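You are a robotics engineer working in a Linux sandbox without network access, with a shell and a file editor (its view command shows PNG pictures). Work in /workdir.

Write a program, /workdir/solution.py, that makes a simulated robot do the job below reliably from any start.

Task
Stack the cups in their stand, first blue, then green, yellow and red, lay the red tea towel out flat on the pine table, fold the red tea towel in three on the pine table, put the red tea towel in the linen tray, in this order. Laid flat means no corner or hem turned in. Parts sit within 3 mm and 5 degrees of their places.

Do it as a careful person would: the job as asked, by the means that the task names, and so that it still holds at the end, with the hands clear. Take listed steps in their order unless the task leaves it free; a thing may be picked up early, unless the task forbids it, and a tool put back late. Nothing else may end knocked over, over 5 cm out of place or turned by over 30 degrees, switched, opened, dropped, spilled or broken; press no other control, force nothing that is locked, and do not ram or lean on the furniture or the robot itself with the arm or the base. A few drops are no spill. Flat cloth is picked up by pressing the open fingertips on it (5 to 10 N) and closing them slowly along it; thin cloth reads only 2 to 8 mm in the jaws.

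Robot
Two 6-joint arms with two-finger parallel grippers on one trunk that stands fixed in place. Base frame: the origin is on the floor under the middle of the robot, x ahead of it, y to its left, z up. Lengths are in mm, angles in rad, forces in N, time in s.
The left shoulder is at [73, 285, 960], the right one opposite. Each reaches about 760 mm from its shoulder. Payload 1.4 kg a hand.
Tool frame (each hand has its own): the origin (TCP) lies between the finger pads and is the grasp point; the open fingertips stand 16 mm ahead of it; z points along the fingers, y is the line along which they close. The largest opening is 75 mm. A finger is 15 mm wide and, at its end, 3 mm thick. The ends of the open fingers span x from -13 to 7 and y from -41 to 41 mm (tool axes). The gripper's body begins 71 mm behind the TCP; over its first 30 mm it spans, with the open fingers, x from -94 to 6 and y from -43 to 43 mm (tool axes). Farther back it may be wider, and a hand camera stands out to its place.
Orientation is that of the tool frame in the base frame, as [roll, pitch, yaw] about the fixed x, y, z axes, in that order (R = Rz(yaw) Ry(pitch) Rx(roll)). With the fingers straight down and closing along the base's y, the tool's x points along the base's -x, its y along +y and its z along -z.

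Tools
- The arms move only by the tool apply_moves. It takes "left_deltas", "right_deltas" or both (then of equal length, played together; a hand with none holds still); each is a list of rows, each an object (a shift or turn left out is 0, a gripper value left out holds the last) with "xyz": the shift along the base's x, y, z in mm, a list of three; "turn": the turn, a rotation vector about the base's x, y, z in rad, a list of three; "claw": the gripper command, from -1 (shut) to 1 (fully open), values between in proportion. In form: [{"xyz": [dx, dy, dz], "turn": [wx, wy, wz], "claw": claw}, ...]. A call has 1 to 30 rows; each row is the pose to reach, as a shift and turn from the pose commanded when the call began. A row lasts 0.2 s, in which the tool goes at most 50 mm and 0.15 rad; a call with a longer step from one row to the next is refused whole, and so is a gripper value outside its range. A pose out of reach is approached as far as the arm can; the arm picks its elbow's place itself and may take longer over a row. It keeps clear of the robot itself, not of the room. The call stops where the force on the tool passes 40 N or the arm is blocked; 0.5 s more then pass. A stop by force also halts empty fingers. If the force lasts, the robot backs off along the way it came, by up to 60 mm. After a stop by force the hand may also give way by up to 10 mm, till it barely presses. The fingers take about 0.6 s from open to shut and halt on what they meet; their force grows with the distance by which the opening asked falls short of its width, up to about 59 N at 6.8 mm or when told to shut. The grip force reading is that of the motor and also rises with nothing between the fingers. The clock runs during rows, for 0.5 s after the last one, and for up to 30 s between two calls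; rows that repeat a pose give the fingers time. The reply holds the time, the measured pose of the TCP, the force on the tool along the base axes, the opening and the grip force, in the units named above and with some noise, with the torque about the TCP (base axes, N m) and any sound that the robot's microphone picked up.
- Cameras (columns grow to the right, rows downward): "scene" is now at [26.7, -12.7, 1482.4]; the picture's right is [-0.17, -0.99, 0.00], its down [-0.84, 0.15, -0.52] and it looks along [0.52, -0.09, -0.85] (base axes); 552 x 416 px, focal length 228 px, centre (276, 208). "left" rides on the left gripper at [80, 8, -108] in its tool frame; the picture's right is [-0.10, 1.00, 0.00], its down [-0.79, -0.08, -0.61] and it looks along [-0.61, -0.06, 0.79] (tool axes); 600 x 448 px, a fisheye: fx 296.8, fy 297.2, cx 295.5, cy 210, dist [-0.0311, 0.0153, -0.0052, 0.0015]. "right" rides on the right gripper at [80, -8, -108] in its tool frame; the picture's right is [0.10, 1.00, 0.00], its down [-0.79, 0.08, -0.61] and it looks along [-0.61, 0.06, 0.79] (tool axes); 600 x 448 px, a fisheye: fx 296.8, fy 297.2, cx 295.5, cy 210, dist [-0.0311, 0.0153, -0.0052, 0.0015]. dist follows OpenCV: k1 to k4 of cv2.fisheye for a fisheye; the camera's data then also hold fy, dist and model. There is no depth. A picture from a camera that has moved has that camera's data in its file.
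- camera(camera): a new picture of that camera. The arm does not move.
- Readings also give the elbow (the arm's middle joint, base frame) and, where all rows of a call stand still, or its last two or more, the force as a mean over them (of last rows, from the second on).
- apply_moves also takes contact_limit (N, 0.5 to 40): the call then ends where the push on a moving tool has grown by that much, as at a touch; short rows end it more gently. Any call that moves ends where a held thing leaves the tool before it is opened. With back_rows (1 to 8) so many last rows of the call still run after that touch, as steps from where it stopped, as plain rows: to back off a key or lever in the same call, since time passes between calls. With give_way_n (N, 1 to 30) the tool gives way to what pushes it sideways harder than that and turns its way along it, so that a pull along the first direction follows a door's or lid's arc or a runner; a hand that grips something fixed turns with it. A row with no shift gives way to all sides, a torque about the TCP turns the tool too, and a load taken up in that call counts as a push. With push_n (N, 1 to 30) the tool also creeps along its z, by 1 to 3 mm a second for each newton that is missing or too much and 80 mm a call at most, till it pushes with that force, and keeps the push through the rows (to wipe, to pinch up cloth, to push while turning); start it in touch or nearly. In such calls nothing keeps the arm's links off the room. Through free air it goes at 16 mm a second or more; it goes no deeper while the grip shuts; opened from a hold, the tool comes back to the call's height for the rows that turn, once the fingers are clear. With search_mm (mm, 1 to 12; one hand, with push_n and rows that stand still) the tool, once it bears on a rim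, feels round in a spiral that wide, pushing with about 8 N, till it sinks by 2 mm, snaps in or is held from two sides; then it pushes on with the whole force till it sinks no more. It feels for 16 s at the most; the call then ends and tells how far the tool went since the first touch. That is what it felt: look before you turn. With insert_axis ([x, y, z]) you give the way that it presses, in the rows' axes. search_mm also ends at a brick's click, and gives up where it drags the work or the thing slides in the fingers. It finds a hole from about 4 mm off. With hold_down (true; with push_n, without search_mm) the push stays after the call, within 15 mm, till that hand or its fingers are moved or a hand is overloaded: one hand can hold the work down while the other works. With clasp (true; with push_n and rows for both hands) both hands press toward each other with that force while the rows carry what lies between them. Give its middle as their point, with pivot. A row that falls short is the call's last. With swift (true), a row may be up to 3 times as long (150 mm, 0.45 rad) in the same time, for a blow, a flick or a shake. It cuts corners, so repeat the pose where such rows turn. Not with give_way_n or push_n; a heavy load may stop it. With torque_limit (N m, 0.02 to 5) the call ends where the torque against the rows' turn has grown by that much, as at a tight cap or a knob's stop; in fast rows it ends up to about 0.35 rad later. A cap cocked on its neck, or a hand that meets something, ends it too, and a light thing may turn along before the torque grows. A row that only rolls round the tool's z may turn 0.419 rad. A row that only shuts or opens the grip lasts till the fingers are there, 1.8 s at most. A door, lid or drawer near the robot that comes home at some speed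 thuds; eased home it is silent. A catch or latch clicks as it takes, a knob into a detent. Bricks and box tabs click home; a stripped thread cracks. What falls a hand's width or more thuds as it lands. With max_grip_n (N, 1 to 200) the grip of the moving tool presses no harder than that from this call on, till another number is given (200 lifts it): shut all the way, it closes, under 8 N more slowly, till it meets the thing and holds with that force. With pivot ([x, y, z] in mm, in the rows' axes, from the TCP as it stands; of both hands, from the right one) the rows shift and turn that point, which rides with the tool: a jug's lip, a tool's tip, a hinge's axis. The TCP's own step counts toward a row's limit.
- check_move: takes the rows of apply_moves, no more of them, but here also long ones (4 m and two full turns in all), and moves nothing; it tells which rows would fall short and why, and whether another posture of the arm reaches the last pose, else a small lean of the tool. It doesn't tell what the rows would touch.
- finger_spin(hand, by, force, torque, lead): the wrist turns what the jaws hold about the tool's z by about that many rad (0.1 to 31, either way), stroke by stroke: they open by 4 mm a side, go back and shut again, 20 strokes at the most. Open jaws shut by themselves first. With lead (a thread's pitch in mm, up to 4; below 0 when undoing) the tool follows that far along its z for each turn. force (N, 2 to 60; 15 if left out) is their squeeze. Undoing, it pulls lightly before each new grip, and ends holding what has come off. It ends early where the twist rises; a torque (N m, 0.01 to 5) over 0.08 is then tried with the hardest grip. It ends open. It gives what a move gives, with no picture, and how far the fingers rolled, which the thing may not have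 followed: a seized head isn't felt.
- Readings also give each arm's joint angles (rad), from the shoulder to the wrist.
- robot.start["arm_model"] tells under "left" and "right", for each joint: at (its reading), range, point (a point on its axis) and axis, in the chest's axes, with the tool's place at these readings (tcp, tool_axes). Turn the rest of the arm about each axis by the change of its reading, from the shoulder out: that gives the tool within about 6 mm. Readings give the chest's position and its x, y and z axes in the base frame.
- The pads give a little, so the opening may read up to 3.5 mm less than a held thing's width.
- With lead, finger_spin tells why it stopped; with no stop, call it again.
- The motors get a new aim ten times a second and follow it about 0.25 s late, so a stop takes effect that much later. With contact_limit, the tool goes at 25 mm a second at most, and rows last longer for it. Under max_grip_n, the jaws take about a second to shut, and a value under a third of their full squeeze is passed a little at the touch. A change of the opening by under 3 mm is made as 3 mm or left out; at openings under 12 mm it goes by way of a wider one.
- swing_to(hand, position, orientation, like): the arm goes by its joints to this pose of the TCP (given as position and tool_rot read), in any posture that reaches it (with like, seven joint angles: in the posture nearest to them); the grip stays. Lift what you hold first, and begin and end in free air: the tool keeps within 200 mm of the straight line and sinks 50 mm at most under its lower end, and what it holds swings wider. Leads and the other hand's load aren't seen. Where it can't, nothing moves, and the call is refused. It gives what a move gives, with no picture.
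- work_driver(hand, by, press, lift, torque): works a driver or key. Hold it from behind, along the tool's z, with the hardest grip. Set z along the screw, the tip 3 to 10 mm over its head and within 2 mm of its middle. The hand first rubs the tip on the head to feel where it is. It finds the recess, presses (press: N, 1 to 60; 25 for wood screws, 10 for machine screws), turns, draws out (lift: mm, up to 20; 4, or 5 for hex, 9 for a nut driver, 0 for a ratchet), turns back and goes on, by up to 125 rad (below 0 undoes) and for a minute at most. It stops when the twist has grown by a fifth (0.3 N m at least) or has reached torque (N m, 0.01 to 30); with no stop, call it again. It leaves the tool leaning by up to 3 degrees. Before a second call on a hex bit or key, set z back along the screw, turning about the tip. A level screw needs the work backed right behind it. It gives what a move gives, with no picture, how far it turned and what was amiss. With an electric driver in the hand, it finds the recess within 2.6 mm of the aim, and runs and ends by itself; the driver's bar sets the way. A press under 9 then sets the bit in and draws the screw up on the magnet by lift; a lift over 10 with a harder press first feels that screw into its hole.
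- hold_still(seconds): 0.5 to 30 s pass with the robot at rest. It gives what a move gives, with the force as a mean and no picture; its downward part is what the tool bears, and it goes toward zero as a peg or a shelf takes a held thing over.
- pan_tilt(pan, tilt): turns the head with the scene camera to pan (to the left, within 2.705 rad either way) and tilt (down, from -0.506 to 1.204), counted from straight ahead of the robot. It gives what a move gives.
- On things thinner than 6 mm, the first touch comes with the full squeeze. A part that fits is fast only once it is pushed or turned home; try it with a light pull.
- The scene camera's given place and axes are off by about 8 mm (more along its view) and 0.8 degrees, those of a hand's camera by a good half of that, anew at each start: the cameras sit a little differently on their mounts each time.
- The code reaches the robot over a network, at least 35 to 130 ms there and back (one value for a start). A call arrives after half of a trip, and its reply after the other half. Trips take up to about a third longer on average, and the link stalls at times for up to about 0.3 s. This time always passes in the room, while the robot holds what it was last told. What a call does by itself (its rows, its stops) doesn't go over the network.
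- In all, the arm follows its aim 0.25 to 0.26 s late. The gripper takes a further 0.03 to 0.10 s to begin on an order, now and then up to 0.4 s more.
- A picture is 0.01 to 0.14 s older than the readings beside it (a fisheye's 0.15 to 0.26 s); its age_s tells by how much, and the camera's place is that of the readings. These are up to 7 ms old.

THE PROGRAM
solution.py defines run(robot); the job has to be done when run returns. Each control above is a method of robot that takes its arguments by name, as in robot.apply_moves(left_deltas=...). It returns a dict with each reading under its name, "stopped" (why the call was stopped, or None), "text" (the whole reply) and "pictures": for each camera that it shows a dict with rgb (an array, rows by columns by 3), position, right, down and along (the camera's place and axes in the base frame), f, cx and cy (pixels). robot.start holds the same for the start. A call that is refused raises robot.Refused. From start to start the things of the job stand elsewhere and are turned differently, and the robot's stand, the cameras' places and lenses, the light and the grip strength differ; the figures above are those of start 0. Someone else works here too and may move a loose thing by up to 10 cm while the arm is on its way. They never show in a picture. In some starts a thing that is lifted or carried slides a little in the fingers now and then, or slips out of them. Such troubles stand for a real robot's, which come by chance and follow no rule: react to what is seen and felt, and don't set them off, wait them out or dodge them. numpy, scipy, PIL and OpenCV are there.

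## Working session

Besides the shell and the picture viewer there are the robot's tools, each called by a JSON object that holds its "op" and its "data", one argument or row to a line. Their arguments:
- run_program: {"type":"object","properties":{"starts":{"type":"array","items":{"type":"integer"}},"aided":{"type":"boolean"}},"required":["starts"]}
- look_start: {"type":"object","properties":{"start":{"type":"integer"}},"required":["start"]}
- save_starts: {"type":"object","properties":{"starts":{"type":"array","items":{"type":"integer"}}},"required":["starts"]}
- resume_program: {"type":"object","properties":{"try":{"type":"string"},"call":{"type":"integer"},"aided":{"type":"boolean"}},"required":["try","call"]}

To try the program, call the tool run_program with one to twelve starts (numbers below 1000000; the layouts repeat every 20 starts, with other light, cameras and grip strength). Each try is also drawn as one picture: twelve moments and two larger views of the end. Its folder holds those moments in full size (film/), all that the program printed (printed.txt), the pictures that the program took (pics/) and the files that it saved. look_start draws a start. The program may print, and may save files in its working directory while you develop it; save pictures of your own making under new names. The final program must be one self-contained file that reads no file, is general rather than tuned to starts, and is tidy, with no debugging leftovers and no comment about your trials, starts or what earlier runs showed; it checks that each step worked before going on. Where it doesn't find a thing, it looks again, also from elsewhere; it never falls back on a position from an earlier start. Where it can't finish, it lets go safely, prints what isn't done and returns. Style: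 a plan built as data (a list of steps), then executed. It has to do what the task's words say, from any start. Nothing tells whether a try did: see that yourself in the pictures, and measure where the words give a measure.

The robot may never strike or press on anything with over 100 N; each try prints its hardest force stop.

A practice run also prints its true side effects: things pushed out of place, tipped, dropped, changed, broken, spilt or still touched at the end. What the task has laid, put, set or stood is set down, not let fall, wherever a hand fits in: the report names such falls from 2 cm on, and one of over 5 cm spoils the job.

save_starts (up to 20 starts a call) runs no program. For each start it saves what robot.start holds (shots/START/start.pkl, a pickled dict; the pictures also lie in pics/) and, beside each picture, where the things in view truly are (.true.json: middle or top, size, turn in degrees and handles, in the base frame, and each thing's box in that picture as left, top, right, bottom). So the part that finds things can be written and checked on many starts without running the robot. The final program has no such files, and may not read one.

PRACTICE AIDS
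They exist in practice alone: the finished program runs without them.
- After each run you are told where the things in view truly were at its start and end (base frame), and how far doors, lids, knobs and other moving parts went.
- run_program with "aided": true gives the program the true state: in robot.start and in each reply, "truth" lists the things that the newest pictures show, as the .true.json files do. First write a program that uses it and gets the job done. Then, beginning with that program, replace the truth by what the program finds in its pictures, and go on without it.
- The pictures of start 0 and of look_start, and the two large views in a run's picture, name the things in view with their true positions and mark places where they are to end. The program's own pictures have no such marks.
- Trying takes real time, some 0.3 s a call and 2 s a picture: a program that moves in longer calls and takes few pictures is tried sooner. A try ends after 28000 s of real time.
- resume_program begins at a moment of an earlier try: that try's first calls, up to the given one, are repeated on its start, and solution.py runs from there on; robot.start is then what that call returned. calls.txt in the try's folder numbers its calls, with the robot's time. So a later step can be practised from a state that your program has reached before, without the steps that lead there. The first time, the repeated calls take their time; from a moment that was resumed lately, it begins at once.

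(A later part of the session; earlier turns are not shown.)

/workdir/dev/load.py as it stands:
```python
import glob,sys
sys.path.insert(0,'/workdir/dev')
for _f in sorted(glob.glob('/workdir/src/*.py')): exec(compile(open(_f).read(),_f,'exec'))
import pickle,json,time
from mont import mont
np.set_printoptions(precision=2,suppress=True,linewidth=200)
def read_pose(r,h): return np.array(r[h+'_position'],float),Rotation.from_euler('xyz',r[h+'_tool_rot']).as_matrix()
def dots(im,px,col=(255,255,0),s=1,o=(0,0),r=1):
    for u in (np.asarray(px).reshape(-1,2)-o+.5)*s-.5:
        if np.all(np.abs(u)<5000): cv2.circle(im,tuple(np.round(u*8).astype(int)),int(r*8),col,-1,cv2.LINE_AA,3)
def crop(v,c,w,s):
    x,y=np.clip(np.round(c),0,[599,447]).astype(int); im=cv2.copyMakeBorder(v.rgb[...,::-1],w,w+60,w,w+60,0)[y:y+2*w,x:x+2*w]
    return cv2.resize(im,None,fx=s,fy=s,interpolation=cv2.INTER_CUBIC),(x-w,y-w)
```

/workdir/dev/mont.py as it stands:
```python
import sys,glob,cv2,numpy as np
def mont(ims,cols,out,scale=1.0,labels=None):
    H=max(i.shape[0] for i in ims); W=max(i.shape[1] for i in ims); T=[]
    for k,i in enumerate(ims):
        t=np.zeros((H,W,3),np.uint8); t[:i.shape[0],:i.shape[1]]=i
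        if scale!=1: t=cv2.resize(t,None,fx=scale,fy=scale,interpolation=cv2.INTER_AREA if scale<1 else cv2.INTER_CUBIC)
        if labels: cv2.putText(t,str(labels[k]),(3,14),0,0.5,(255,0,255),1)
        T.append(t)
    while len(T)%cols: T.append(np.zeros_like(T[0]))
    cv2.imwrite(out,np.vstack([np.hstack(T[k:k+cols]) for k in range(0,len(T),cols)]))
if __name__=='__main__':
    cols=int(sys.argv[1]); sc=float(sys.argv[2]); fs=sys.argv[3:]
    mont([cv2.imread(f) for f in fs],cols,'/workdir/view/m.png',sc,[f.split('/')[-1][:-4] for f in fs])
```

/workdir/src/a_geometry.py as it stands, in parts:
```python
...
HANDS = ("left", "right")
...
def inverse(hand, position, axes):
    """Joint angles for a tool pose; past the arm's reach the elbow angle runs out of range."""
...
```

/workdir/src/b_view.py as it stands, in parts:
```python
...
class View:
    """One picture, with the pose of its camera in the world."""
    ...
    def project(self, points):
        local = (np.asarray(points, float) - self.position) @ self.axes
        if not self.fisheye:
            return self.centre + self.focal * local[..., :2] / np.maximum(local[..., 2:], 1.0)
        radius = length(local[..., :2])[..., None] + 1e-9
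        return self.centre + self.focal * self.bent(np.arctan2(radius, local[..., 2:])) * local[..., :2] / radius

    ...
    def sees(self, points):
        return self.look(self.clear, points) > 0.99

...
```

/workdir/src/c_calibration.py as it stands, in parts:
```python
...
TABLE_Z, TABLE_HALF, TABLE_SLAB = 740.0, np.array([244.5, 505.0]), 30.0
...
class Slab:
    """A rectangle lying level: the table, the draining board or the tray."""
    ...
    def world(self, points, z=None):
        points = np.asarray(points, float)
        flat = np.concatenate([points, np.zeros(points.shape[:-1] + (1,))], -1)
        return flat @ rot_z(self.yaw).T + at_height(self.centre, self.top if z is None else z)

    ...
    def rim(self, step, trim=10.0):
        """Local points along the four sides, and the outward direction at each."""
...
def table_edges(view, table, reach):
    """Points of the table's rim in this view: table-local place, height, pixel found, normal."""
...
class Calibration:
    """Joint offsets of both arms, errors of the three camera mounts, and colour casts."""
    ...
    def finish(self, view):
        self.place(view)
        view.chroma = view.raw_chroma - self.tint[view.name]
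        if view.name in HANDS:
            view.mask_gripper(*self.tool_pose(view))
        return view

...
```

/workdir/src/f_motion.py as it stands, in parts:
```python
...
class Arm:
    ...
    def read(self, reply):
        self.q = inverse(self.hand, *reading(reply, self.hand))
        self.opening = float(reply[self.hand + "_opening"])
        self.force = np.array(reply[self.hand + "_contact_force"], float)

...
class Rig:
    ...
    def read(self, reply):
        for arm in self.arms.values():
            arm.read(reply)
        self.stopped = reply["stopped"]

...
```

{"op": "run_program", "data": {
  "starts": [2,3,5],
  "aided": true
}}

```text
start 2: the program ran to its end; ended at 88 s after 59 calls; force stops 0; side effects: none; picture: runs/009_start2/film.png
truly, at the start (base frame, mm): wire cup stand middle [507.0, -183.0, 815.0], turned 107.0 degrees; stacking cup middle [319.0, -455.0, 771.0], turned 127.0 degrees; stacking cup middle [600.0, -392.0, 763.0], turned -85.0 degrees; stacking cup middle [423.0, -471.0, 771.0], turned 23.0 degrees; stacking cup middle [335.0, -236.0, 763.0], turned 112.0 degrees; red tea towel middle [495.0, -53.0, 759.0], its own corners [[491.0, 53.0, 741.0], [442.0, -93.0, 742.0], [469.0, -147.0, 761.0], [581.0, -10.0, 741.0]], 19% lying open; linen tray top [480.0, 345.0, 746.0], turned -90.0 degrees; draining board middle [385.0, -407.0, 744.0], turned -94.0 degrees
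truly, at the end (base frame, mm): wire cup stand middle [507.0, -183.0, 815.0], turned 107.0 degrees; stacking cup middle [319.0, -455.0, 771.0], turned 127.0 degrees; stacking cup middle [600.0, -392.0, 763.0], turned -85.0 degrees; stacking cup middle [423.0, -471.0, 771.0], turned 23.0 degrees; stacking cup middle [335.0, -236.0, 763.0], turned 112.0 degrees; red tea towel middle [495.0, -53.0, 759.0], its own corners [[491.0, 53.0, 741.0], [442.0, -93.0, 742.0], [469.0, -147.0, 761.0], [581.0, -10.0, 741.0]], 19% lying open; pine table top [514.0, -20.0, 740.0], turned -90.0 degrees; linen tray top [480.0, 345.0, 746.0], turned -90.0 degrees; draining board middle [385.0, -407.0, 744.0], turned -94.0 degrees
truly, parts that move: door lever turns from 0 (shut) to 40 (open) degrees: -0 at the start, -0 to -0 on the way, -0 at the end
 [ 453.8 -252.3  951.4] err [ 1.8 -0.3  1.4] rot [ 0.3 -0.4 -0.2] F [ 0.7 -0.2 -1. ] open 75.0
   hold pos [ 454.  -252.4  951.7] err [ 2.  -0.4  1.7] rot [ 0.3 -0.4 -0.2] F [ 0.9  0.5 -1. ] open 75.0 {1: array([-0.  ,  0.01,  0.01,  0.01,  0.01,  0.  ]), -1: array([-0.01, -0.01, -0.01, -0.01,  0.  , -0.01])}
move pos [ 398.2 -201.8  950.3] err [-1.8 -1.8  0.3] rot [ 0.2  0.1 -0.1] F [-0.2 -0.4 -0.2] open 75.0
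   it pos [ 400.3 -199.7  949.4] err [ 0.3  0.3 -0.6] rot [0.1 0.1 0.1] F [-2.7 -0.2 -0.5] open 75.0
   it pos [ 399.2 -199.9  949.1] err [-0.8  0.1 -0.9] rot [-0.   0.2  0.2] F [ 2.3 -0.5  0.7] open 75.0
   it pos [ 401.5 -199.7  952.3] err [1.5 0.3 2.3] rot [ 0.1 -0.3 -0.1] F [-1.4 -1.  -1.1] open 75.0
   hold pos [ 401.7 -199.6  952.6] err [1.7 0.4 2.6] rot [ 0.1 -0.3 -0.1] F [-1.  -0.7 -1.3] open 75.0 {1: array([0.  , 0.01, 0.01, 0.01, 0.01, 0.01]), -1: array([-0.01, -0.01, -0.01, -0.01, -0.01, -0.01])}
move pos [ 402.7 -200.5  950.4] err [ 0.7 -0.5  0.4] rot [ 0.1 -0.2  0.2] F [-1.2  0.2  0.6] open 75.0
   it pos [ 402.  -199.8  949.3] err [ 0.   0.2 -0.7] rot [-0.2  0.1 -0.1] F [-2.3 -0.8 -0.9] open 75.0
   it pos [ 402.5 -201.   949.8] err [ 0.5 -1.  -0.2] rot [-0.   0.1 -0.1] F [-1.6  0.6 -0.8] open 75.0
   it pos [ 402.  -200.1  950.1] err [ 0.  -0.1  0.1] rot [-0.1  0.1 -0. ] F [1.1 0.3 0. ] open 75.0
   hold pos [ 402.  -200.   950.2] err [0.  0.  0.2] rot [-0.1  0.1 -0. ] F [0.3 0.2 0. ] open 75.0 {1: array([0.  , 0.01, 0.01, 0.01, 0.  , 0.01]), -1: array([-0.  , -0.01, -0.01, -0.01, -0.01, -0.  ])}
move pos [ 400.8 -198.4  950.3] err [ 0.8 -0.4 -1.7] rot [-0.   0.1  0.2] F [2.  0.  0.2] open 75.0
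   it pos [ 398.8 -197.4  952.3] err [-1.2  0.6  0.3] rot [ 0.   0.1 -0.4] F [-0.2  0.6 -1.3] open 75.0
   it pos [ 402.  -197.2  952.7] err [2.  0.8 0.7] rot [ 0.3 -0.5  0.2] F [-2.  -0.3 -0.1] open 75.0
   it pos [ 399.  -197.6  951.6] err [-1.   0.4 -0.4] rot [-0.   0.3  0.1] F [-1.5 -1.1 -0.4] open 75.0
   hold pos [ 399.1 -197.6  951.7] err [-0.9  0.4 -0.3] rot [-0.   0.3  0.1] F [-1.2 -0.2 -1.4] open 75.0 {1: array([0.  , 0.01, 0.01, 0.01, 0.  , 0.  ]), -1: array([-0.  , -0.01, -0.01, -0.  , -0.01, -0.  ])}
True True [-0.52  0.12  1.23  1.26 -0.7   0.8 ] [ 0.47  0.01  1.72  1.07 -0.15  0.5 ]
True True [-0.52  0.12  1.23  1.26 -0.7   0.8 ] [ 0.47  0.01  1.72  1.07 -0.15  0.5 ]
True True [-0.52  0.12  1.23  1.26 -0.7   0.8 ] [ 0.57  0.23  1.48  1.4   0.   -0.95]
True True [-0.52  0.12  1.23  1.26 -0.7   0.8 ] [0.31 0.18 1.55 1.39 0.   1.41]

start 3: the program ran to its end; ended at 84 s after 59 calls; force stops 0; side effects: none; picture: runs/009_start3/film.png
truly, at the start (base frame, mm): wire cup stand middle [585.0, -213.0, 815.0], turned 6.0 degrees; stacking cup middle [626.0, -438.0, 763.0], turned 98.0 degrees; stacking cup middle [317.0, -261.0, 771.0], turned 91.0 degrees; stacking cup middle [393.0, -275.0, 771.0], turned 79.0 degrees; stacking cup middle [342.0, -465.0, 766.0], turned -150.0 degrees; red tea towel middle [465.0, 46.0, 759.0], its own corners [[496.0, 134.0, 742.0], [419.0, 9.0, 741.0], [422.0, -50.0, 750.0], [565.0, 83.0, 741.0]], 21% lying open; linen tray top [480.0, 395.0, 746.0], turned -90.0 degrees; draining board middle [385.0, -348.0, 744.0], turned -93.0 degrees
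truly, at the end (base frame, mm): wire cup stand middle [585.0, -213.0, 815.0], turned 6.0 degrees; stacking cup middle [626.0, -438.0, 763.0], turned 98.0 degrees; stacking cup middle [317.0, -261.0, 771.0], turned 91.0 degrees; stacking cup middle [393.0, -275.0, 771.0], turned 79.0 degrees; stacking cup middle [342.0, -465.0, 766.0], turned -150.0 degrees; red tea towel middle [465.0, 46.0, 759.0], its own corners [[496.0, 134.0, 742.0], [419.0, 9.0, 741.0], [422.0, -50.0, 750.0], [565.0, 83.0, 741.0]], 21% lying open; pine table top [515.0, 30.0, 740.0], turned -90.0 degrees; linen tray top [480.0, 395.0, 746.0], turned -90.0 degrees; draining board middle [385.0, -348.0, 744.0], turned -93.0 degrees
truly, parts that move: door lever turns from 0 (shut) to 40 (open) degrees: -0 at the start, -0 to -0 on the way, -0 at the end
451.8 -252.7  949.2] err [-0.2 -0.7 -0.8] rot [ 0.2 -0.  -0.1] F [ 3.1 -0.3  0.3] open 74.9
   hold pos [ 451.6 -252.8  949.1] err [-0.4 -0.8 -0.9] rot [ 0.2 -0.  -0.1] F [2.  0.2 0.5] open 74.9 {1: array([0.01, 0.  , 0.02, 0.  , 0.  , 0.01]), -1: array([-0.01, -0.01, -0.  , -0.01, -0.  , -0.  ])}
move pos [ 398.7 -200.   950.1] err [-1.3  0.   0.1] rot [ 0.4 -0.3 -0.2] F [-1.8 -1.2 -1.8] open 74.9
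   it pos [ 399.8 -199.8  949.5] err [-0.2  0.2 -0.5] rot [-0.3  0.2  0.1] F [-2.1 -1.2 -1.2] open 74.9
   it pos [ 400.8 -200.9  949.8] err [ 0.8 -0.9 -0.2] rot [-0.   0.1 -0.2] F [1.5 1.4 2.2] open 74.9
   it pos [ 398.9 -199.5  949. ] err [-1.1  0.5 -1. ] rot [0.1 0.1 0.2] F [1.7 0.5 1. ] open 74.9
   hold pos [ 398.8 -199.5  948.9] err [-1.2  0.5 -1.1] rot [0.1 0.1 0.2] F [2.2 0.5 1.2] open 74.9 {1: array([0.  , 0.01, 0.01, 0.01, 0.  , 0.  ]), -1: array([-0.  , -0.01, -0.01, -0.01, -0.  , -0.  ])}
move pos [ 401.  -201.1  949.3] err [-1.  -1.1 -0.7] rot [-0.3  0.2  0.1] F [-3.2 -0.3 -0.7] open 74.9
   it pos [ 402.4 -198.6  950.4] err [0.4 1.4 0.4] rot [ 0.2 -0.1  0.2] F [-1.6 -0.6 -1. ] open 74.9
   it pos [ 400.7 -200.5  947.2] err [-1.3 -0.5 -2.8] rot [-0.1  0.3 -0. ] F [-0.4 -0.1  0.5] open 74.9
   it pos [ 402.3 -200.4  949.5] err [ 0.3 -0.4 -0.5] rot [-0.   0.1 -0.1] F [ 0.2 -0.5 -1.3] open 74.9
   hold pos [ 402.5 -200.4  949.9] err [ 0.5 -0.4 -0.1] rot [ 0.1 -0.  -0.1] F [-0.9 -0.7 -1.5] open 74.9 {1: array([0.  , 0.01, 0.  , 0.01, 0.  , 0.01]), -1: array([-0.  , -0.01, -0.02, -0.01, -0.01, -0.  ])}
move pos [ 401.5 -198.   953.7] err [ 1.5 -0.   1.7] rot [ 0.1 -0.3 -0.3] F [-0.4  0.1 -1.7] open 74.9
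   it pos [ 398.5 -197.9  954.6] err [-1.5  0.1  2.6] rot [ 0.2 -0.3 -0. ] F [ 2.3 -0.7  1.7] open 74.9
   it pos [ 399.3 -199.8  953. ] err [-0.7 -1.8  1. ] rot [-0.1 -0.3 -0.1] F [-2.4 -0.4 -2.1] open 74.9
   it pos [ 400.7 -197.5  950.7] err [ 0.7  0.5 -1.3] rot [-0.2  0.2  0.2] F [-2.  -1.5 -1.1] open 74.9
   hold pos [ 400.9 -197.4  950.9] err [ 0.9  0.6 -1.1] rot [-0.2  0.2  0.2] F [-2.2 -1.2  0. ] open 74.9 {1: array([ 0.  ,  0.01, -0.  ,  0.01,  0.  ,  0.  ]), -1: array([-0.  , -0.01, -0.02, -0.  , -0.  , -0.  ])}
True True [-0.52  0.11  1.24  1.26 -0.73  0.82] [ 0.45 -0.01  1.73  1.07 -0.09  0.46]
True True [-0.52  0.11  1.24  1.26 -0.73  0.82] [ 0.45 -0.01  1.73  1.07 -0.09  0.46]
True True [-0.52  0.11  1.24  1.26 -0.73  0.82] [ 0.55  0.21  1.49  1.4   0.06 -0.98]
True True [-0.52  0.11  1.24  1.26 -0.73  0.82] [0.29 0.15 1.56 1.39 0.06 1.37]

start 5: the program ran to its end; ended at 85 s after 59 calls; force stops 0; side effects: none; picture: runs/009_start5/film.png
truly, at the start (base frame, mm): wire cup stand middle [583.0, -280.0, 815.0], turned -154.0 degrees; stacking cup middle [470.0, -340.0, 763.0], turned 113.0 degrees; stacking cup middle [522.0, -453.0, 763.0], turned 26.0 degrees; stacking cup middle [347.0, -243.0, 771.0], turned -148.0 degrees; stacking cup middle [355.0, -410.0, 771.0], turned 168.0 degrees; red tea towel middle [482.0, -101.0, 759.0], its own corners [[526.0, -6.0, 745.0], [411.0, -110.0, 742.0], [418.0, -186.0, 750.0], [580.0, -92.0, 741.0]], 24% lying open; linen tray top [430.0, 295.0, 746.0], turned -90.0 degrees; draining board middle [358.0, -326.0, 744.0], turned -98.0 degrees; linen tray middle [430.0, 295.0, 757.0], turned -90.0 degrees
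truly, at the end (base frame, mm): wire cup stand middle [583.0, -280.0, 815.0], turned -154.0 degrees; stacking cup middle [470.0, -340.0, 763.0], turned 113.0 degrees; stacking cup middle [522.0, -453.0, 763.0], turned 26.0 degrees; stacking cup middle [347.0, -243.0, 771.0], turned -148.0 degrees; stacking cup middle [355.0, -410.0, 771.0], turned 168.0 degrees; red tea towel middle [482.0, -101.0, 759.0], its own corners [[526.0, -6.0, 745.0], [411.0, -110.0, 742.0], [418.0, -186.0, 750.0], [580.0, -92.0, 741.0]], 24% lying open; pine table top [464.0, -70.0, 740.0], turned -90.0 degrees; linen tray top [430.0, 295.0, 746.0], turned -90.0 degrees; draining board middle [358.0, -326.0, 744.0], turned -98.0 degrees
truly, parts that move: door lever turns from 0 (shut) to 40 (open) degrees: -0 at the start, -0 to -0 on the way, -0 at the end
it pos [ 453.2 -253.6  951.2] err [ 1.2 -1.6  1.2] rot [-0.1 -0.5 -0.3] F [2.2 0.  0.8] open 75.1
   hold pos [ 453.  -253.7  951. ] err [ 1.  -1.7  1. ] rot [-0.1 -0.5 -0.3] F [1.8 0.8 1.2] open 75.1 {1: array([0.  , 0.01, 0.01, 0.  , 0.01, 0.  ]), -1: array([-0.  , -0.01, -0.01, -0.01, -0.  , -0.01])}
move pos [ 400.9 -199.6  950.4] err [0.9 0.4 0.4] rot [-0.  -0.3  0.1] F [-2.7 -1.4 -1.6] open 75.1
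   it pos [ 401.2 -200.   950.9] err [ 1.2 -0.   0.9] rot [ 0.2 -0.1 -0.1] F [-0.9 -1.1 -1.1] open 75.1
   it pos [ 399.3 -199.8  950.5] err [-0.7  0.2  0.5] rot [-0.   0.2  0.2] F [ 0.2 -0.4 -0.7] open 75.1
   it pos [ 399.2 -200.   950.4] err [-0.8  0.   0.4] rot [-0.2  0.1 -0. ] F [ 3.7 -0.3  1.6] open 75.1
   hold pos [ 399.  -200.2  950. ] err [-1.  -0.2 -0. ] rot [-0.2  0.1 -0.1] F [ 2.3 -0.8  0.9] open 75.1 {1: array([0.  , 0.01, 0.01, 0.01, 0.01, 0.  ]), -1: array([-0.  , -0.01, -0.01, -0.01, -0.  , -0.  ])}
move pos [ 401.2 -199.9  949.4] err [-0.8  0.1 -0.6] rot [0.  0.2 0.1] F [-2.9 -0.8 -0.7] open 75.1
   it pos [ 403.8 -199.3  950.8] err [1.8 0.7 0.8] rot [ 0.  -0.1 -0.1] F [-1.4 -0.2 -0.6] open 75.1
   it pos [ 403.  -199.3  948.8] err [ 1.   0.7 -1.2] rot [ 0.1 -0.  -0. ] F [-0.5  0.1 -0.2] open 75.1
   it pos [ 402.  -200.1  949. ] err [-0.  -0.1 -1. ] rot [ 0.   0.2 -0.1] F [2.1 0.2 0.9] open 75.1
   hold pos [ 401.9 -200.2  948.9] err [-0.1 -0.2 -1.1] rot [ 0.   0.2 -0.1] F [ 1.9  0.8 -0.5] open 75.1 {1: array([0.  , 0.01, 0.01, 0.01, 0.01, 0.  ]), -1: array([-0.  , -0.02, -0.  , -0.01,  0.  , -0.01])}
move pos [ 399.7 -199.   952.1] err [-0.3 -1.   0.1] rot [-0.1 -0.1  0.1] F [ 0.8 -0.6 -1.9] open 75.1
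   it pos [ 399.5 -198.4  951.9] err [-0.5 -0.4 -0.1] rot [-0.1  0.   0.3] F [-1.3 -0.8 -0.9] open 75.1
   it pos [ 399.7 -198.1  950.6] err [-0.3 -0.1 -1.4] rot [-0.   0.3 -0.1] F [-2.5 -0.7 -0.8] open 75.1
   it pos [ 400.9 -197.4  952.5] err [0.9 0.6 0.5] rot [ 0.2  0.  -0.1] F [-0.2  1.1 -0.9] open 75.1
   hold pos [ 401.1 -197.2  952.8] err [1.1 0.8 0.8] rot [ 0.2 -0.1 -0.1] F [ 0.5  0.7 -0.4] open 75.1 {1: array([0.  , 0.  , 0.01, 0.01, 0.  , 0.01]), -1: array([-0.  , -0.02, -0.01, -0.01, -0.  , -0.01])}
True True [-0.55  0.11  1.22  1.16 -0.75  0.79] [ 0.43  0.01  1.73  1.09 -0.14  0.41]
True True [-0.55  0.11  1.22  1.16 -0.75  0.79] [ 0.43  0.01  1.73  1.09 -0.14  0.41]
True True [-0.55  0.11  1.22  1.16 -0.75  0.79] [ 0.53  0.24  1.49  1.42  0.01 -1.04]
True True [-0.55  0.11  1.22  1.16 -0.75  0.79] [0.26 0.18 1.55 1.41 0.01 1.32]
```

```bash
cd /workdir; for s in 2 3 5; do head -24 runs/009_start$s/printed.txt | cut -c1-200; done; ls runs/009_start2/pics; python3 dev/mont.py 2 1.0 $(ls runs/009_start2/pics/*left.png | tail -4)
```

```text
Slab(centre=array([509.3 , -39.99]), yaw=np.float64(-0.017453292519943295), half=array([244.5, 505. ]), top=740.0)
{'scene': np.float64(0.986013986013986), 'left': np.float64(0.7773584905660378), 'right': np.float64(0.7665816326530612)} 7.88450026512146
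Slab(centre=array([499.8 , -29.97]), yaw=np.float64(-0.01985505410419149), half=array([244.5, 505. ]), top=740.0)
scene [-0.15  4.15  5.77] [-0.96  0.25  0.72] 0.0 [-0.03 -0.03]
left [ 1.   -3.86 -1.9 ] [ 0.01 -0.1   0.08] [-1.02 -0.67  0.68 -1.28 -1.08  1.39] [-0.01  0.01]
right [-2.25 -4.64 -3.67] [-0.04  0.04 -0.04] [-0.87 -0.64  1.03  1.13 -0.15 -3.87] [-0.02  0.01]
move pos [ 453.3 -249.1  981.6] err [3.3 0.9 1.6] rot [ 0.  -0.4  0.5] F [-1.1 -1.2  0.2] open 75.0
   it pos [ 451.9 -249.   980.9] err [1.9 1.  0.9] rot [ 0.  -0.  -0.1] F [2.  0.4 0.2] open 75.0
   it pos [ 449.9 -252.4  978.7] err [-0.1 -2.4 -1.3] rot [ 0.   0.2 -0.4] F [1.7 0.3 0.4] open 75.0
   it pos [ 449.7 -249.3  981.5] err [-0.3  0.7  1.5] rot [-0.2 -0.3 -0. ] F [ 2.2 -0.7  0.6] open 75.0
   hold pos [ 449.6 -249.1  981.5] err [-0.4  0.9  1.5] rot [-0.2 -0.3  0. ] F [ 1.6 -0.4 -0.2] open 75.0 {1: array([0.  , 0.  , 0.01, 0.02, 0.01, 0.  ]), -1: array([-0.01, -0.01, -0.01,  0.  , -0.  ,
move pos [ 450.1 -252.   949.9] err [-1.9  0.  -0.1] rot [-0.1  0.2 -0.3] F [-1.9  1.4  0.7] open 75.0
   it pos [ 450.4 -252.5  949.7] err [-1.6 -0.5 -0.3] rot [-0.1  0.2  0. ] F [-1.9  0.5 -0.6] open 75.0
   it pos [ 450.8 -250.1  948. ] err [-1.2  1.9 -2. ] rot [0.1 0.5 0.4] F [-2.6  0.2 -0.1] open 75.0
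   it pos [ 453.8 -252.3  951.4] err [ 1.8 -0.3  1.4] rot [ 0.3 -0.4 -0.2] F [ 0.7 -0.2 -1. ] open 75.0
   hold pos [ 454.  -252.4  951.7] err [ 2.  -0.4  1.7] rot [ 0.3 -0.4 -0.2] F [ 0.9  0.5 -1. ] open 75.0 {1: array([-0.  ,  0.01,  0.01,  0.01,  0.01,  0.  ]), -1: array([-0.01, -0.01, -0.01, -0.01, 
move pos [ 398.2 -201.8  950.3] err [-1.8 -1.8  0.3] rot [ 0.2  0.1 -0.1] F [-0.2 -0.4 -0.2] open 75.0
   it pos [ 400.3 -199.7  949.4] err [ 0.3  0.3 -0.6] rot [0.1 0.1 0.1] F [-2.7 -0.2 -0.5] open 75.0
   it pos [ 399.2 -199.9  949.1] err [-0.8  0.1 -0.9] rot [-0.   0.2  0.2] F [ 2.3 -0.5  0.7] open 75.0
   it pos [ 401.5 -199.7  952.3] err [1.5 0.3 2.3] rot [ 0.1 -0.3 -0.1] F [-1.4 -1.  -1.1] open 75.0
   hold pos [ 401.7 -199.6  952.6] err [1.7 0.4 2.6] rot [ 0.1 -0.3 -0.1] F [-1.  -0.7 -1.3] open 75.0 {1: array([0.  , 0.01, 0.01, 0.01, 0.01, 0.01]), -1: array([-0.01, -0.01, -0.01, -0.01, -0.01, -0
move pos [ 402.7 -200.5  950.4] err [ 0.7 -0.5  0.4] rot [ 0.1 -0.2  0.2] F [-1.2  0.2  0.6] open 75.0
   it pos [ 402.  -199.8  949.3] err [ 0.   0.2 -0.7] rot [-0.2  0.1 -0.1] F [-2.3 -0.8 -0.9] open 75.0
   it pos [ 402.5 -201.   949.8] err [ 0.5 -1.  -0.2] rot [-0.   0.1 -0.1] F [-1.6  0.6 -0.8] open 75.0
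Slab(centre=array([510.,  16.]), yaw=np.float64(0.0), half=array([244.5, 505. ]), top=740.0)
{'scene': np.float64(0.9537366548042705), 'left': np.float64(0.8726591760299626), 'right': np.float64(0.6515151515151515)} 8.137882709503174
Slab(centre=array([504.35,  26.55]), yaw=np.float64(-0.020359666873322385), half=array([244.5, 505. ]), top=740.0)
scene [-1.22  0.02 11.57] [-0.42  0.19  0.5 ] 0.0 [-0.02 -0.05]
left [ 2.18 -1.15  5.46] [ 0.09 -0.24 -0.26] [-0.84 -0.05  0.09 -0.95  0.63  0.32] [0.01 0.01]
right [ 0.3  -2.61 -2.91] [ 0.14 -0.49 -0.53] [ 0.59  0.83  0.38  1.05 -3.27 -1.76] [0. 0.]
move pos [ 449.6 -251.5  982.7] err [-0.4 -1.5  2.7] rot [-0.3  0.2  0.1] F [-0.4 -0.3  1.7] open 74.9
   it pos [ 451.2 -249.4  980.8] err [1.2 0.6 0.8] rot [-0.1  0.2  0.2] F [-0.9 -0.6  1.4] open 74.9
   it pos [ 451.4 -251.5  977.7] err [ 1.4 -1.5 -2.3] rot [ 0.1 -0.  -0.3] F [1.6 0.2 1.7] open 74.9
   it pos [ 448.8 -248.9  978.1] err [-1.2  1.1 -1.9] rot [0.  0.3 0.4] F [ 1.2  0.2 -1.1] open 74.9
   hold pos [ 448.1 -248.9  977.8] err [-1.9  1.1 -2.2] rot [-0.   0.6  0.3] F [-0.5 -0.1 -0.8] open 74.9 {1: array([0.01, 0.  , 0.02, 0.01, 0.  , 0.01]), -1: array([-0.01, -0.01, -0.01, -0.01, -0.01,
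move pos [ 450.4 -250.8  950.6] err [-1.6  1.2  0.6] rot [-0.1 -0.   0.1] F [0.3 0.1 2. ] open 74.9
   it pos [ 454.8 -253.   951.1] err [ 2.8 -1.   1.1] rot [-0.  -0.3  0.1] F [-0.6  0.3  0.3] open 74.9
   it pos [ 450.7 -251.9  948.6] err [-1.3  0.1 -1.4] rot [-0.1  0.6 -0.1] F [ 3.1 -0.1  0.3] open 74.9
   it pos [ 451.8 -252.7  949.2] err [-0.2 -0.7 -0.8] rot [ 0.2 -0.  -0.1] F [ 3.1 -0.3  0.3] open 74.9
   hold pos [ 451.6 -252.8  949.1] err [-0.4 -0.8 -0.9] rot [ 0.2 -0.  -0.1] F [2.  0.2 0.5] open 74.9 {1: array([0.01, 0.  , 0.02, 0.  , 0.  , 0.01]), -1: array([-0.01, -0.01, -0.  , -0.01, -0.  , -0
move pos [ 398.7 -200.   950.1] err [-1.3  0.   0.1] rot [ 0.4 -0.3 -0.2] F [-1.8 -1.2 -1.8] open 74.9
   it pos [ 399.8 -199.8  949.5] err [-0.2  0.2 -0.5] rot [-0.3  0.2  0.1] F [-2.1 -1.2 -1.2] open 74.9
   it pos [ 400.8 -200.9  949.8] err [ 0.8 -0.9 -0.2] rot [-0.   0.1 -0.2] F [1.5 1.4 2.2] open 74.9
   it pos [ 398.9 -199.5  949. ] err [-1.1  0.5 -1. ] rot [0.1 0.1 0.2] F [1.7 0.5 1. ] open 74.9
   hold pos [ 398.8 -199.5  948.9] err [-1.2  0.5 -1.1] rot [0.1 0.1 0.2] F [2.2 0.5 1.2] open 74.9 {1: array([0.  , 0.01, 0.01, 0.01, 0.  , 0.  ]), -1: array([-0.  , -0.01, -0.01, -0.01, -0.  , -0.  
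move pos [ 401.  -201.1  949.3] err [-1.  -1.1 -0.7] rot [-0.3  0.2  0.1] F [-3.2 -0.3 -0.7] open 74.9
   it pos [ 402.4 -198.6  950.4] err [0.4 1.4 0.4] rot [ 0.2 -0.1  0.2] F [-1.6 -0.6 -1. ] open 74.9
   it pos [ 400.7 -200.5  947.2] err [-1.3 -0.5 -2.8] rot [-0.1  0.3 -0. ] F [-0.4 -0.1  0.5] open 74.9
Slab(centre=array([443.2 , -69.18]), yaw=np.float64(0.017453292519943295), half=array([244.5, 505. ]), top=740.0)
{'scene': np.float64(0.9965753424657534), 'left': np.float64(0.8252032520325203), 'right': np.float64(0.7621023513139695)} 8.04488754272461
Slab(centre=array([441.83, -53.7 ]), yaw=np.float64(0.027372848550124708), half=array([244.5, 505. ]), top=740.0)
scene [-0.69  5.28 -8.02] [ 0.11 -0.78 -0.64] 0.0 [ 0.01 -0.02]
left [-0.31 -3.11  4.38] [-0.89 -0.26  0.43] [0.63 0.26 1.19 4.55 2.01 1.92] [0.06 0.02]
right [-1.57  0.34  4.97] [-0.18 -0.13 -0.26] [ 1.77 -0.81  0.57 -0.04 -0.49  1.45] [-0.44 -0.24]
move pos [ 451.3 -247.8  979.4] err [ 1.3  2.2 -0.6] rot [0.2 0.1 0.2] F [-0.5 -0.7  0.1] open 75.1
   it pos [ 452.  -253.2  980.1] err [ 2.  -3.2  0.1] rot [-0.5 -0.3 -0.2] F [2.6 1.2 0.2] open 75.1
   it pos [ 449.  -249.3  982.5] err [-1.   0.7  2.5] rot [ 0.6 -0.2 -0.3] F [ 0.9 -0.5  1.3] open 75.1
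   it pos [ 449.3 -250.4  982. ] err [-0.7 -0.4  2. ] rot [ 0.  -0.3 -0. ] F [ 0.7 -0.2  1.5] open 75.1
   hold pos [ 449.1 -250.3  981.6] err [-0.9 -0.3  1.6] rot [-0.  -0.2 -0. ] F [-0.6 -0.3  1.6] open 75.1 {1: array([-0.  ,  0.01,  0.01,  0.  ,  0.01, -0.  ]), -1: array([-0.01, -0.01, -0.01, -0.01, 
move pos [ 451.3 -252.6  948.8] err [-0.7 -0.6 -1.2] rot [0.  0.5 0.3] F [-0.5  0.6  1.7] open 75.1
   it pos [ 451.8 -252.2  948.6] err [-0.2 -0.2 -1.4] rot [-0.1  0.1  0. ] F [ 2.5 -0.4 -0.1] open 75.1
   it pos [ 452.  -252.5  949.8] err [-0.  -0.5 -0.2] rot [-0.2  0.1 -0.2] F [-0.3 -2.  -2.1] open 75.1
   it pos [ 453.2 -253.6  951.2] err [ 1.2 -1.6  1.2] rot [-0.1 -0.5 -0.3] F [2.2 0.  0.8] open 75.1
   hold pos [ 453.  -253.7  951. ] err [ 1.  -1.7  1. ] rot [-0.1 -0.5 -0.3] F [1.8 0.8 1.2] open 75.1 {1: array([0.  , 0.01, 0.01, 0.  , 0.01, 0.  ]), -1: array([-0.  , -0.01, -0.01, -0.01, -0.  , -0
move pos [ 400.9 -199.6  950.4] err [0.9 0.4 0.4] rot [-0.  -0.3  0.1] F [-2.7 -1.4 -1.6] open 75.1
   it pos [ 401.2 -200.   950.9] err [ 1.2 -0.   0.9] rot [ 0.2 -0.1 -0.1] F [-0.9 -1.1 -1.1] open 75.1
   it pos [ 399.3 -199.8  950.5] err [-0.7  0.2  0.5] rot [-0.   0.2  0.2] F [ 0.2 -0.4 -0.7] open 75.1
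   it pos [ 399.2 -200.   950.4] err [-0.8  0.   0.4] rot [-0.2  0.1 -0. ] F [ 3.7 -0.3  1.6] open 75.1
   hold pos [ 399.  -200.2  950. ] err [-1.  -0.2 -0. ] rot [-0.2  0.1 -0.1] F [ 2.3 -0.8  0.9] open 75.1 {1: array([0.  , 0.01, 0.01, 0.01, 0.01, 0.  ]), -1: array([-0.  , -0.01, -0.01, -0.01, -0.  ,
move pos [ 401.2 -199.9  949.4] err [-0.8  0.1 -0.6] rot [0.  0.2 0.1] F [-2.9 -0.8 -0.7] open 75.1
   it pos [ 403.8 -199.3  950.8] err [1.8 0.7 0.8] rot [ 0.  -0.1 -0.1] F [-1.4 -0.2 -0.6] open 75.1
   it pos [ 403.  -199.3  948.8] err [ 1.   0.7 -1.2] rot [ 0.1 -0.  -0. ] F [-0.5  0.1 -0.2] open 75.1
000_left.json
000_left.png
000_right.json
000_right.png
000_scene.json
000_scene.png
002_left.json
002_left.png
003_right.json
003_right.png
006_left.json
006_left.png
007_right.json
007_right.png
009_left.json
009_left.png
010_right.json
010_right.png
013_left.json
013_left.png
014_right.json
014_right.png
016_left.json
016_left.png
017_right.json
017_right.png
020_left.json
020_left.png
021_right.json
021_right.png
023_scene.json
023_scene.png
060_left.json
060_left.png
064_left.json
064_left.png
068_left.json
068_left.png
072_left.json
072_left.png
```

View /workdir/view/m.png

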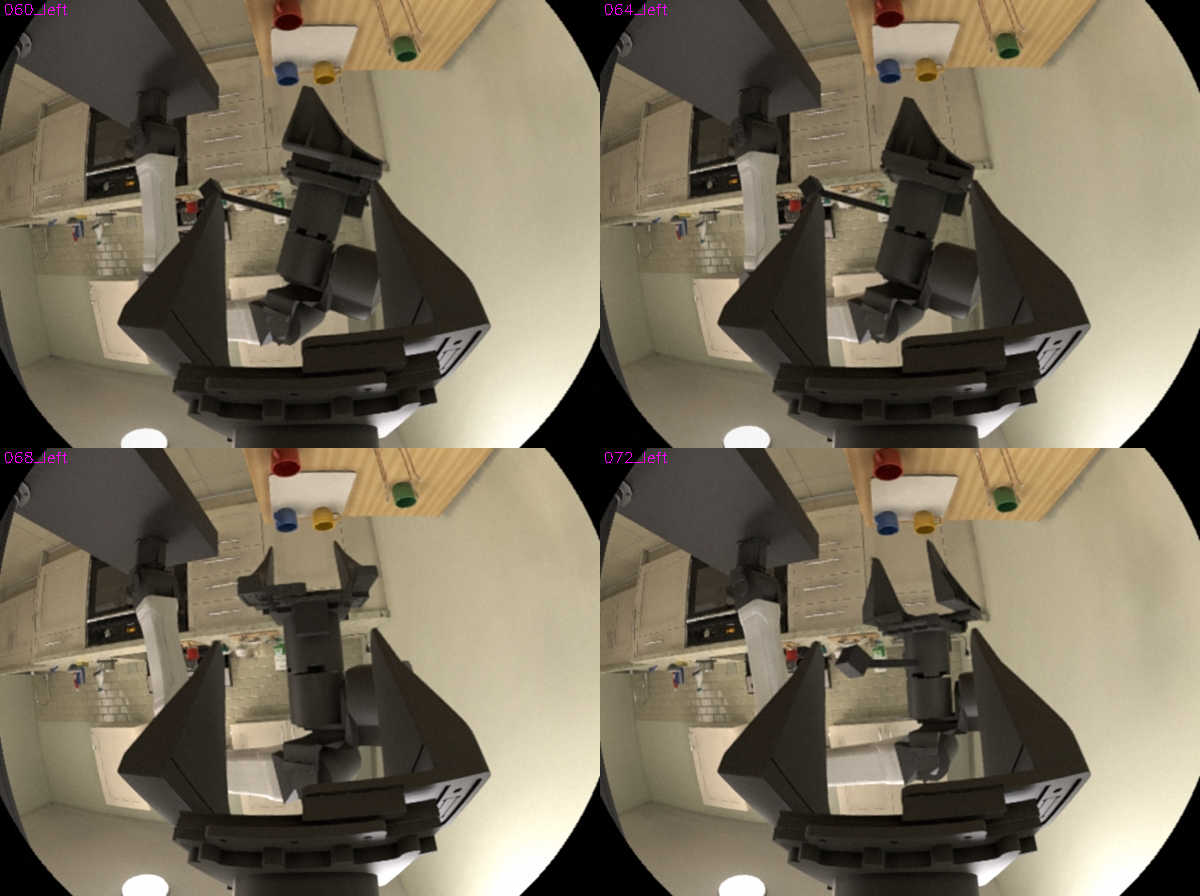

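```bash
cd /workdir; cat >> dev/load.py <<'EOF'
def load_views(run):
    """all pictures of a logged run as uncalibrated Views (with .truth, .idx)"""
    log=pickle.load(open('/workdir/runs/%s/log.pkl'%run,'rb')); last=log[0][2]; V=[]
    for i,(n,kw,r) in enumerate(log):
        if 'left_position' in r: last=r
        for name,p in r.get('pictures',{}).items():
            v=View(name,p,inverse(name,*read_pose(last,name)),last[name+'_opening']) if name in HANDS else View(name,p)
            v.truth=r.get('truth'); v.idx=i; v.last=last; V.append(v)
    return log,V
def truth_of(V,name):
    for v in V:
        t=[t for t in v.truth or [] if name in t['name']]
        if t: return t
EOF
cat > /tmp/t1.py <<'EOF'
exec(open('/workdir/dev/load.py').read())
log,V=load_views('009_start2')
print(truth_of(V,'table'))
cal=Calibration(); cal.__dict__.update(pickle.load(open('runs/009_start2/cal.pkl','rb')))
table=Slab(np.array([499.8,-29.97]),-0.01985,TABLE_HALF,740.)
ims=[]
for v in V[3:16]:
    cal.finish(v); im=v.rgb[...,::-1].copy()
    l,z,px,n=table_edges(v,table,3)
    loc,_=table.rim(20.); dots(im,v.project(table.world(loc))[v.sees(table.world(loc))],(0,0,255))
    dots(im,px,(0,255,0),r=.7)
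    if v.name!='left': ims.append(im[:416] if v.name=='scene' else im[:300])
mont(ims[:6],2,'view/m.png')
cv2.imwrite('view/s.png',cv2.resize(ims[6],None,fx=2,fy=2,interpolation=cv2.INTER_CUBIC))
EOF
python3 /tmp/t1.py
```

```text
[{'name': 'pine table', 'top': [514.0, -20.0, 740.0], 'size': [1010.0, 489.0], 'yaw': -90.0}]
```

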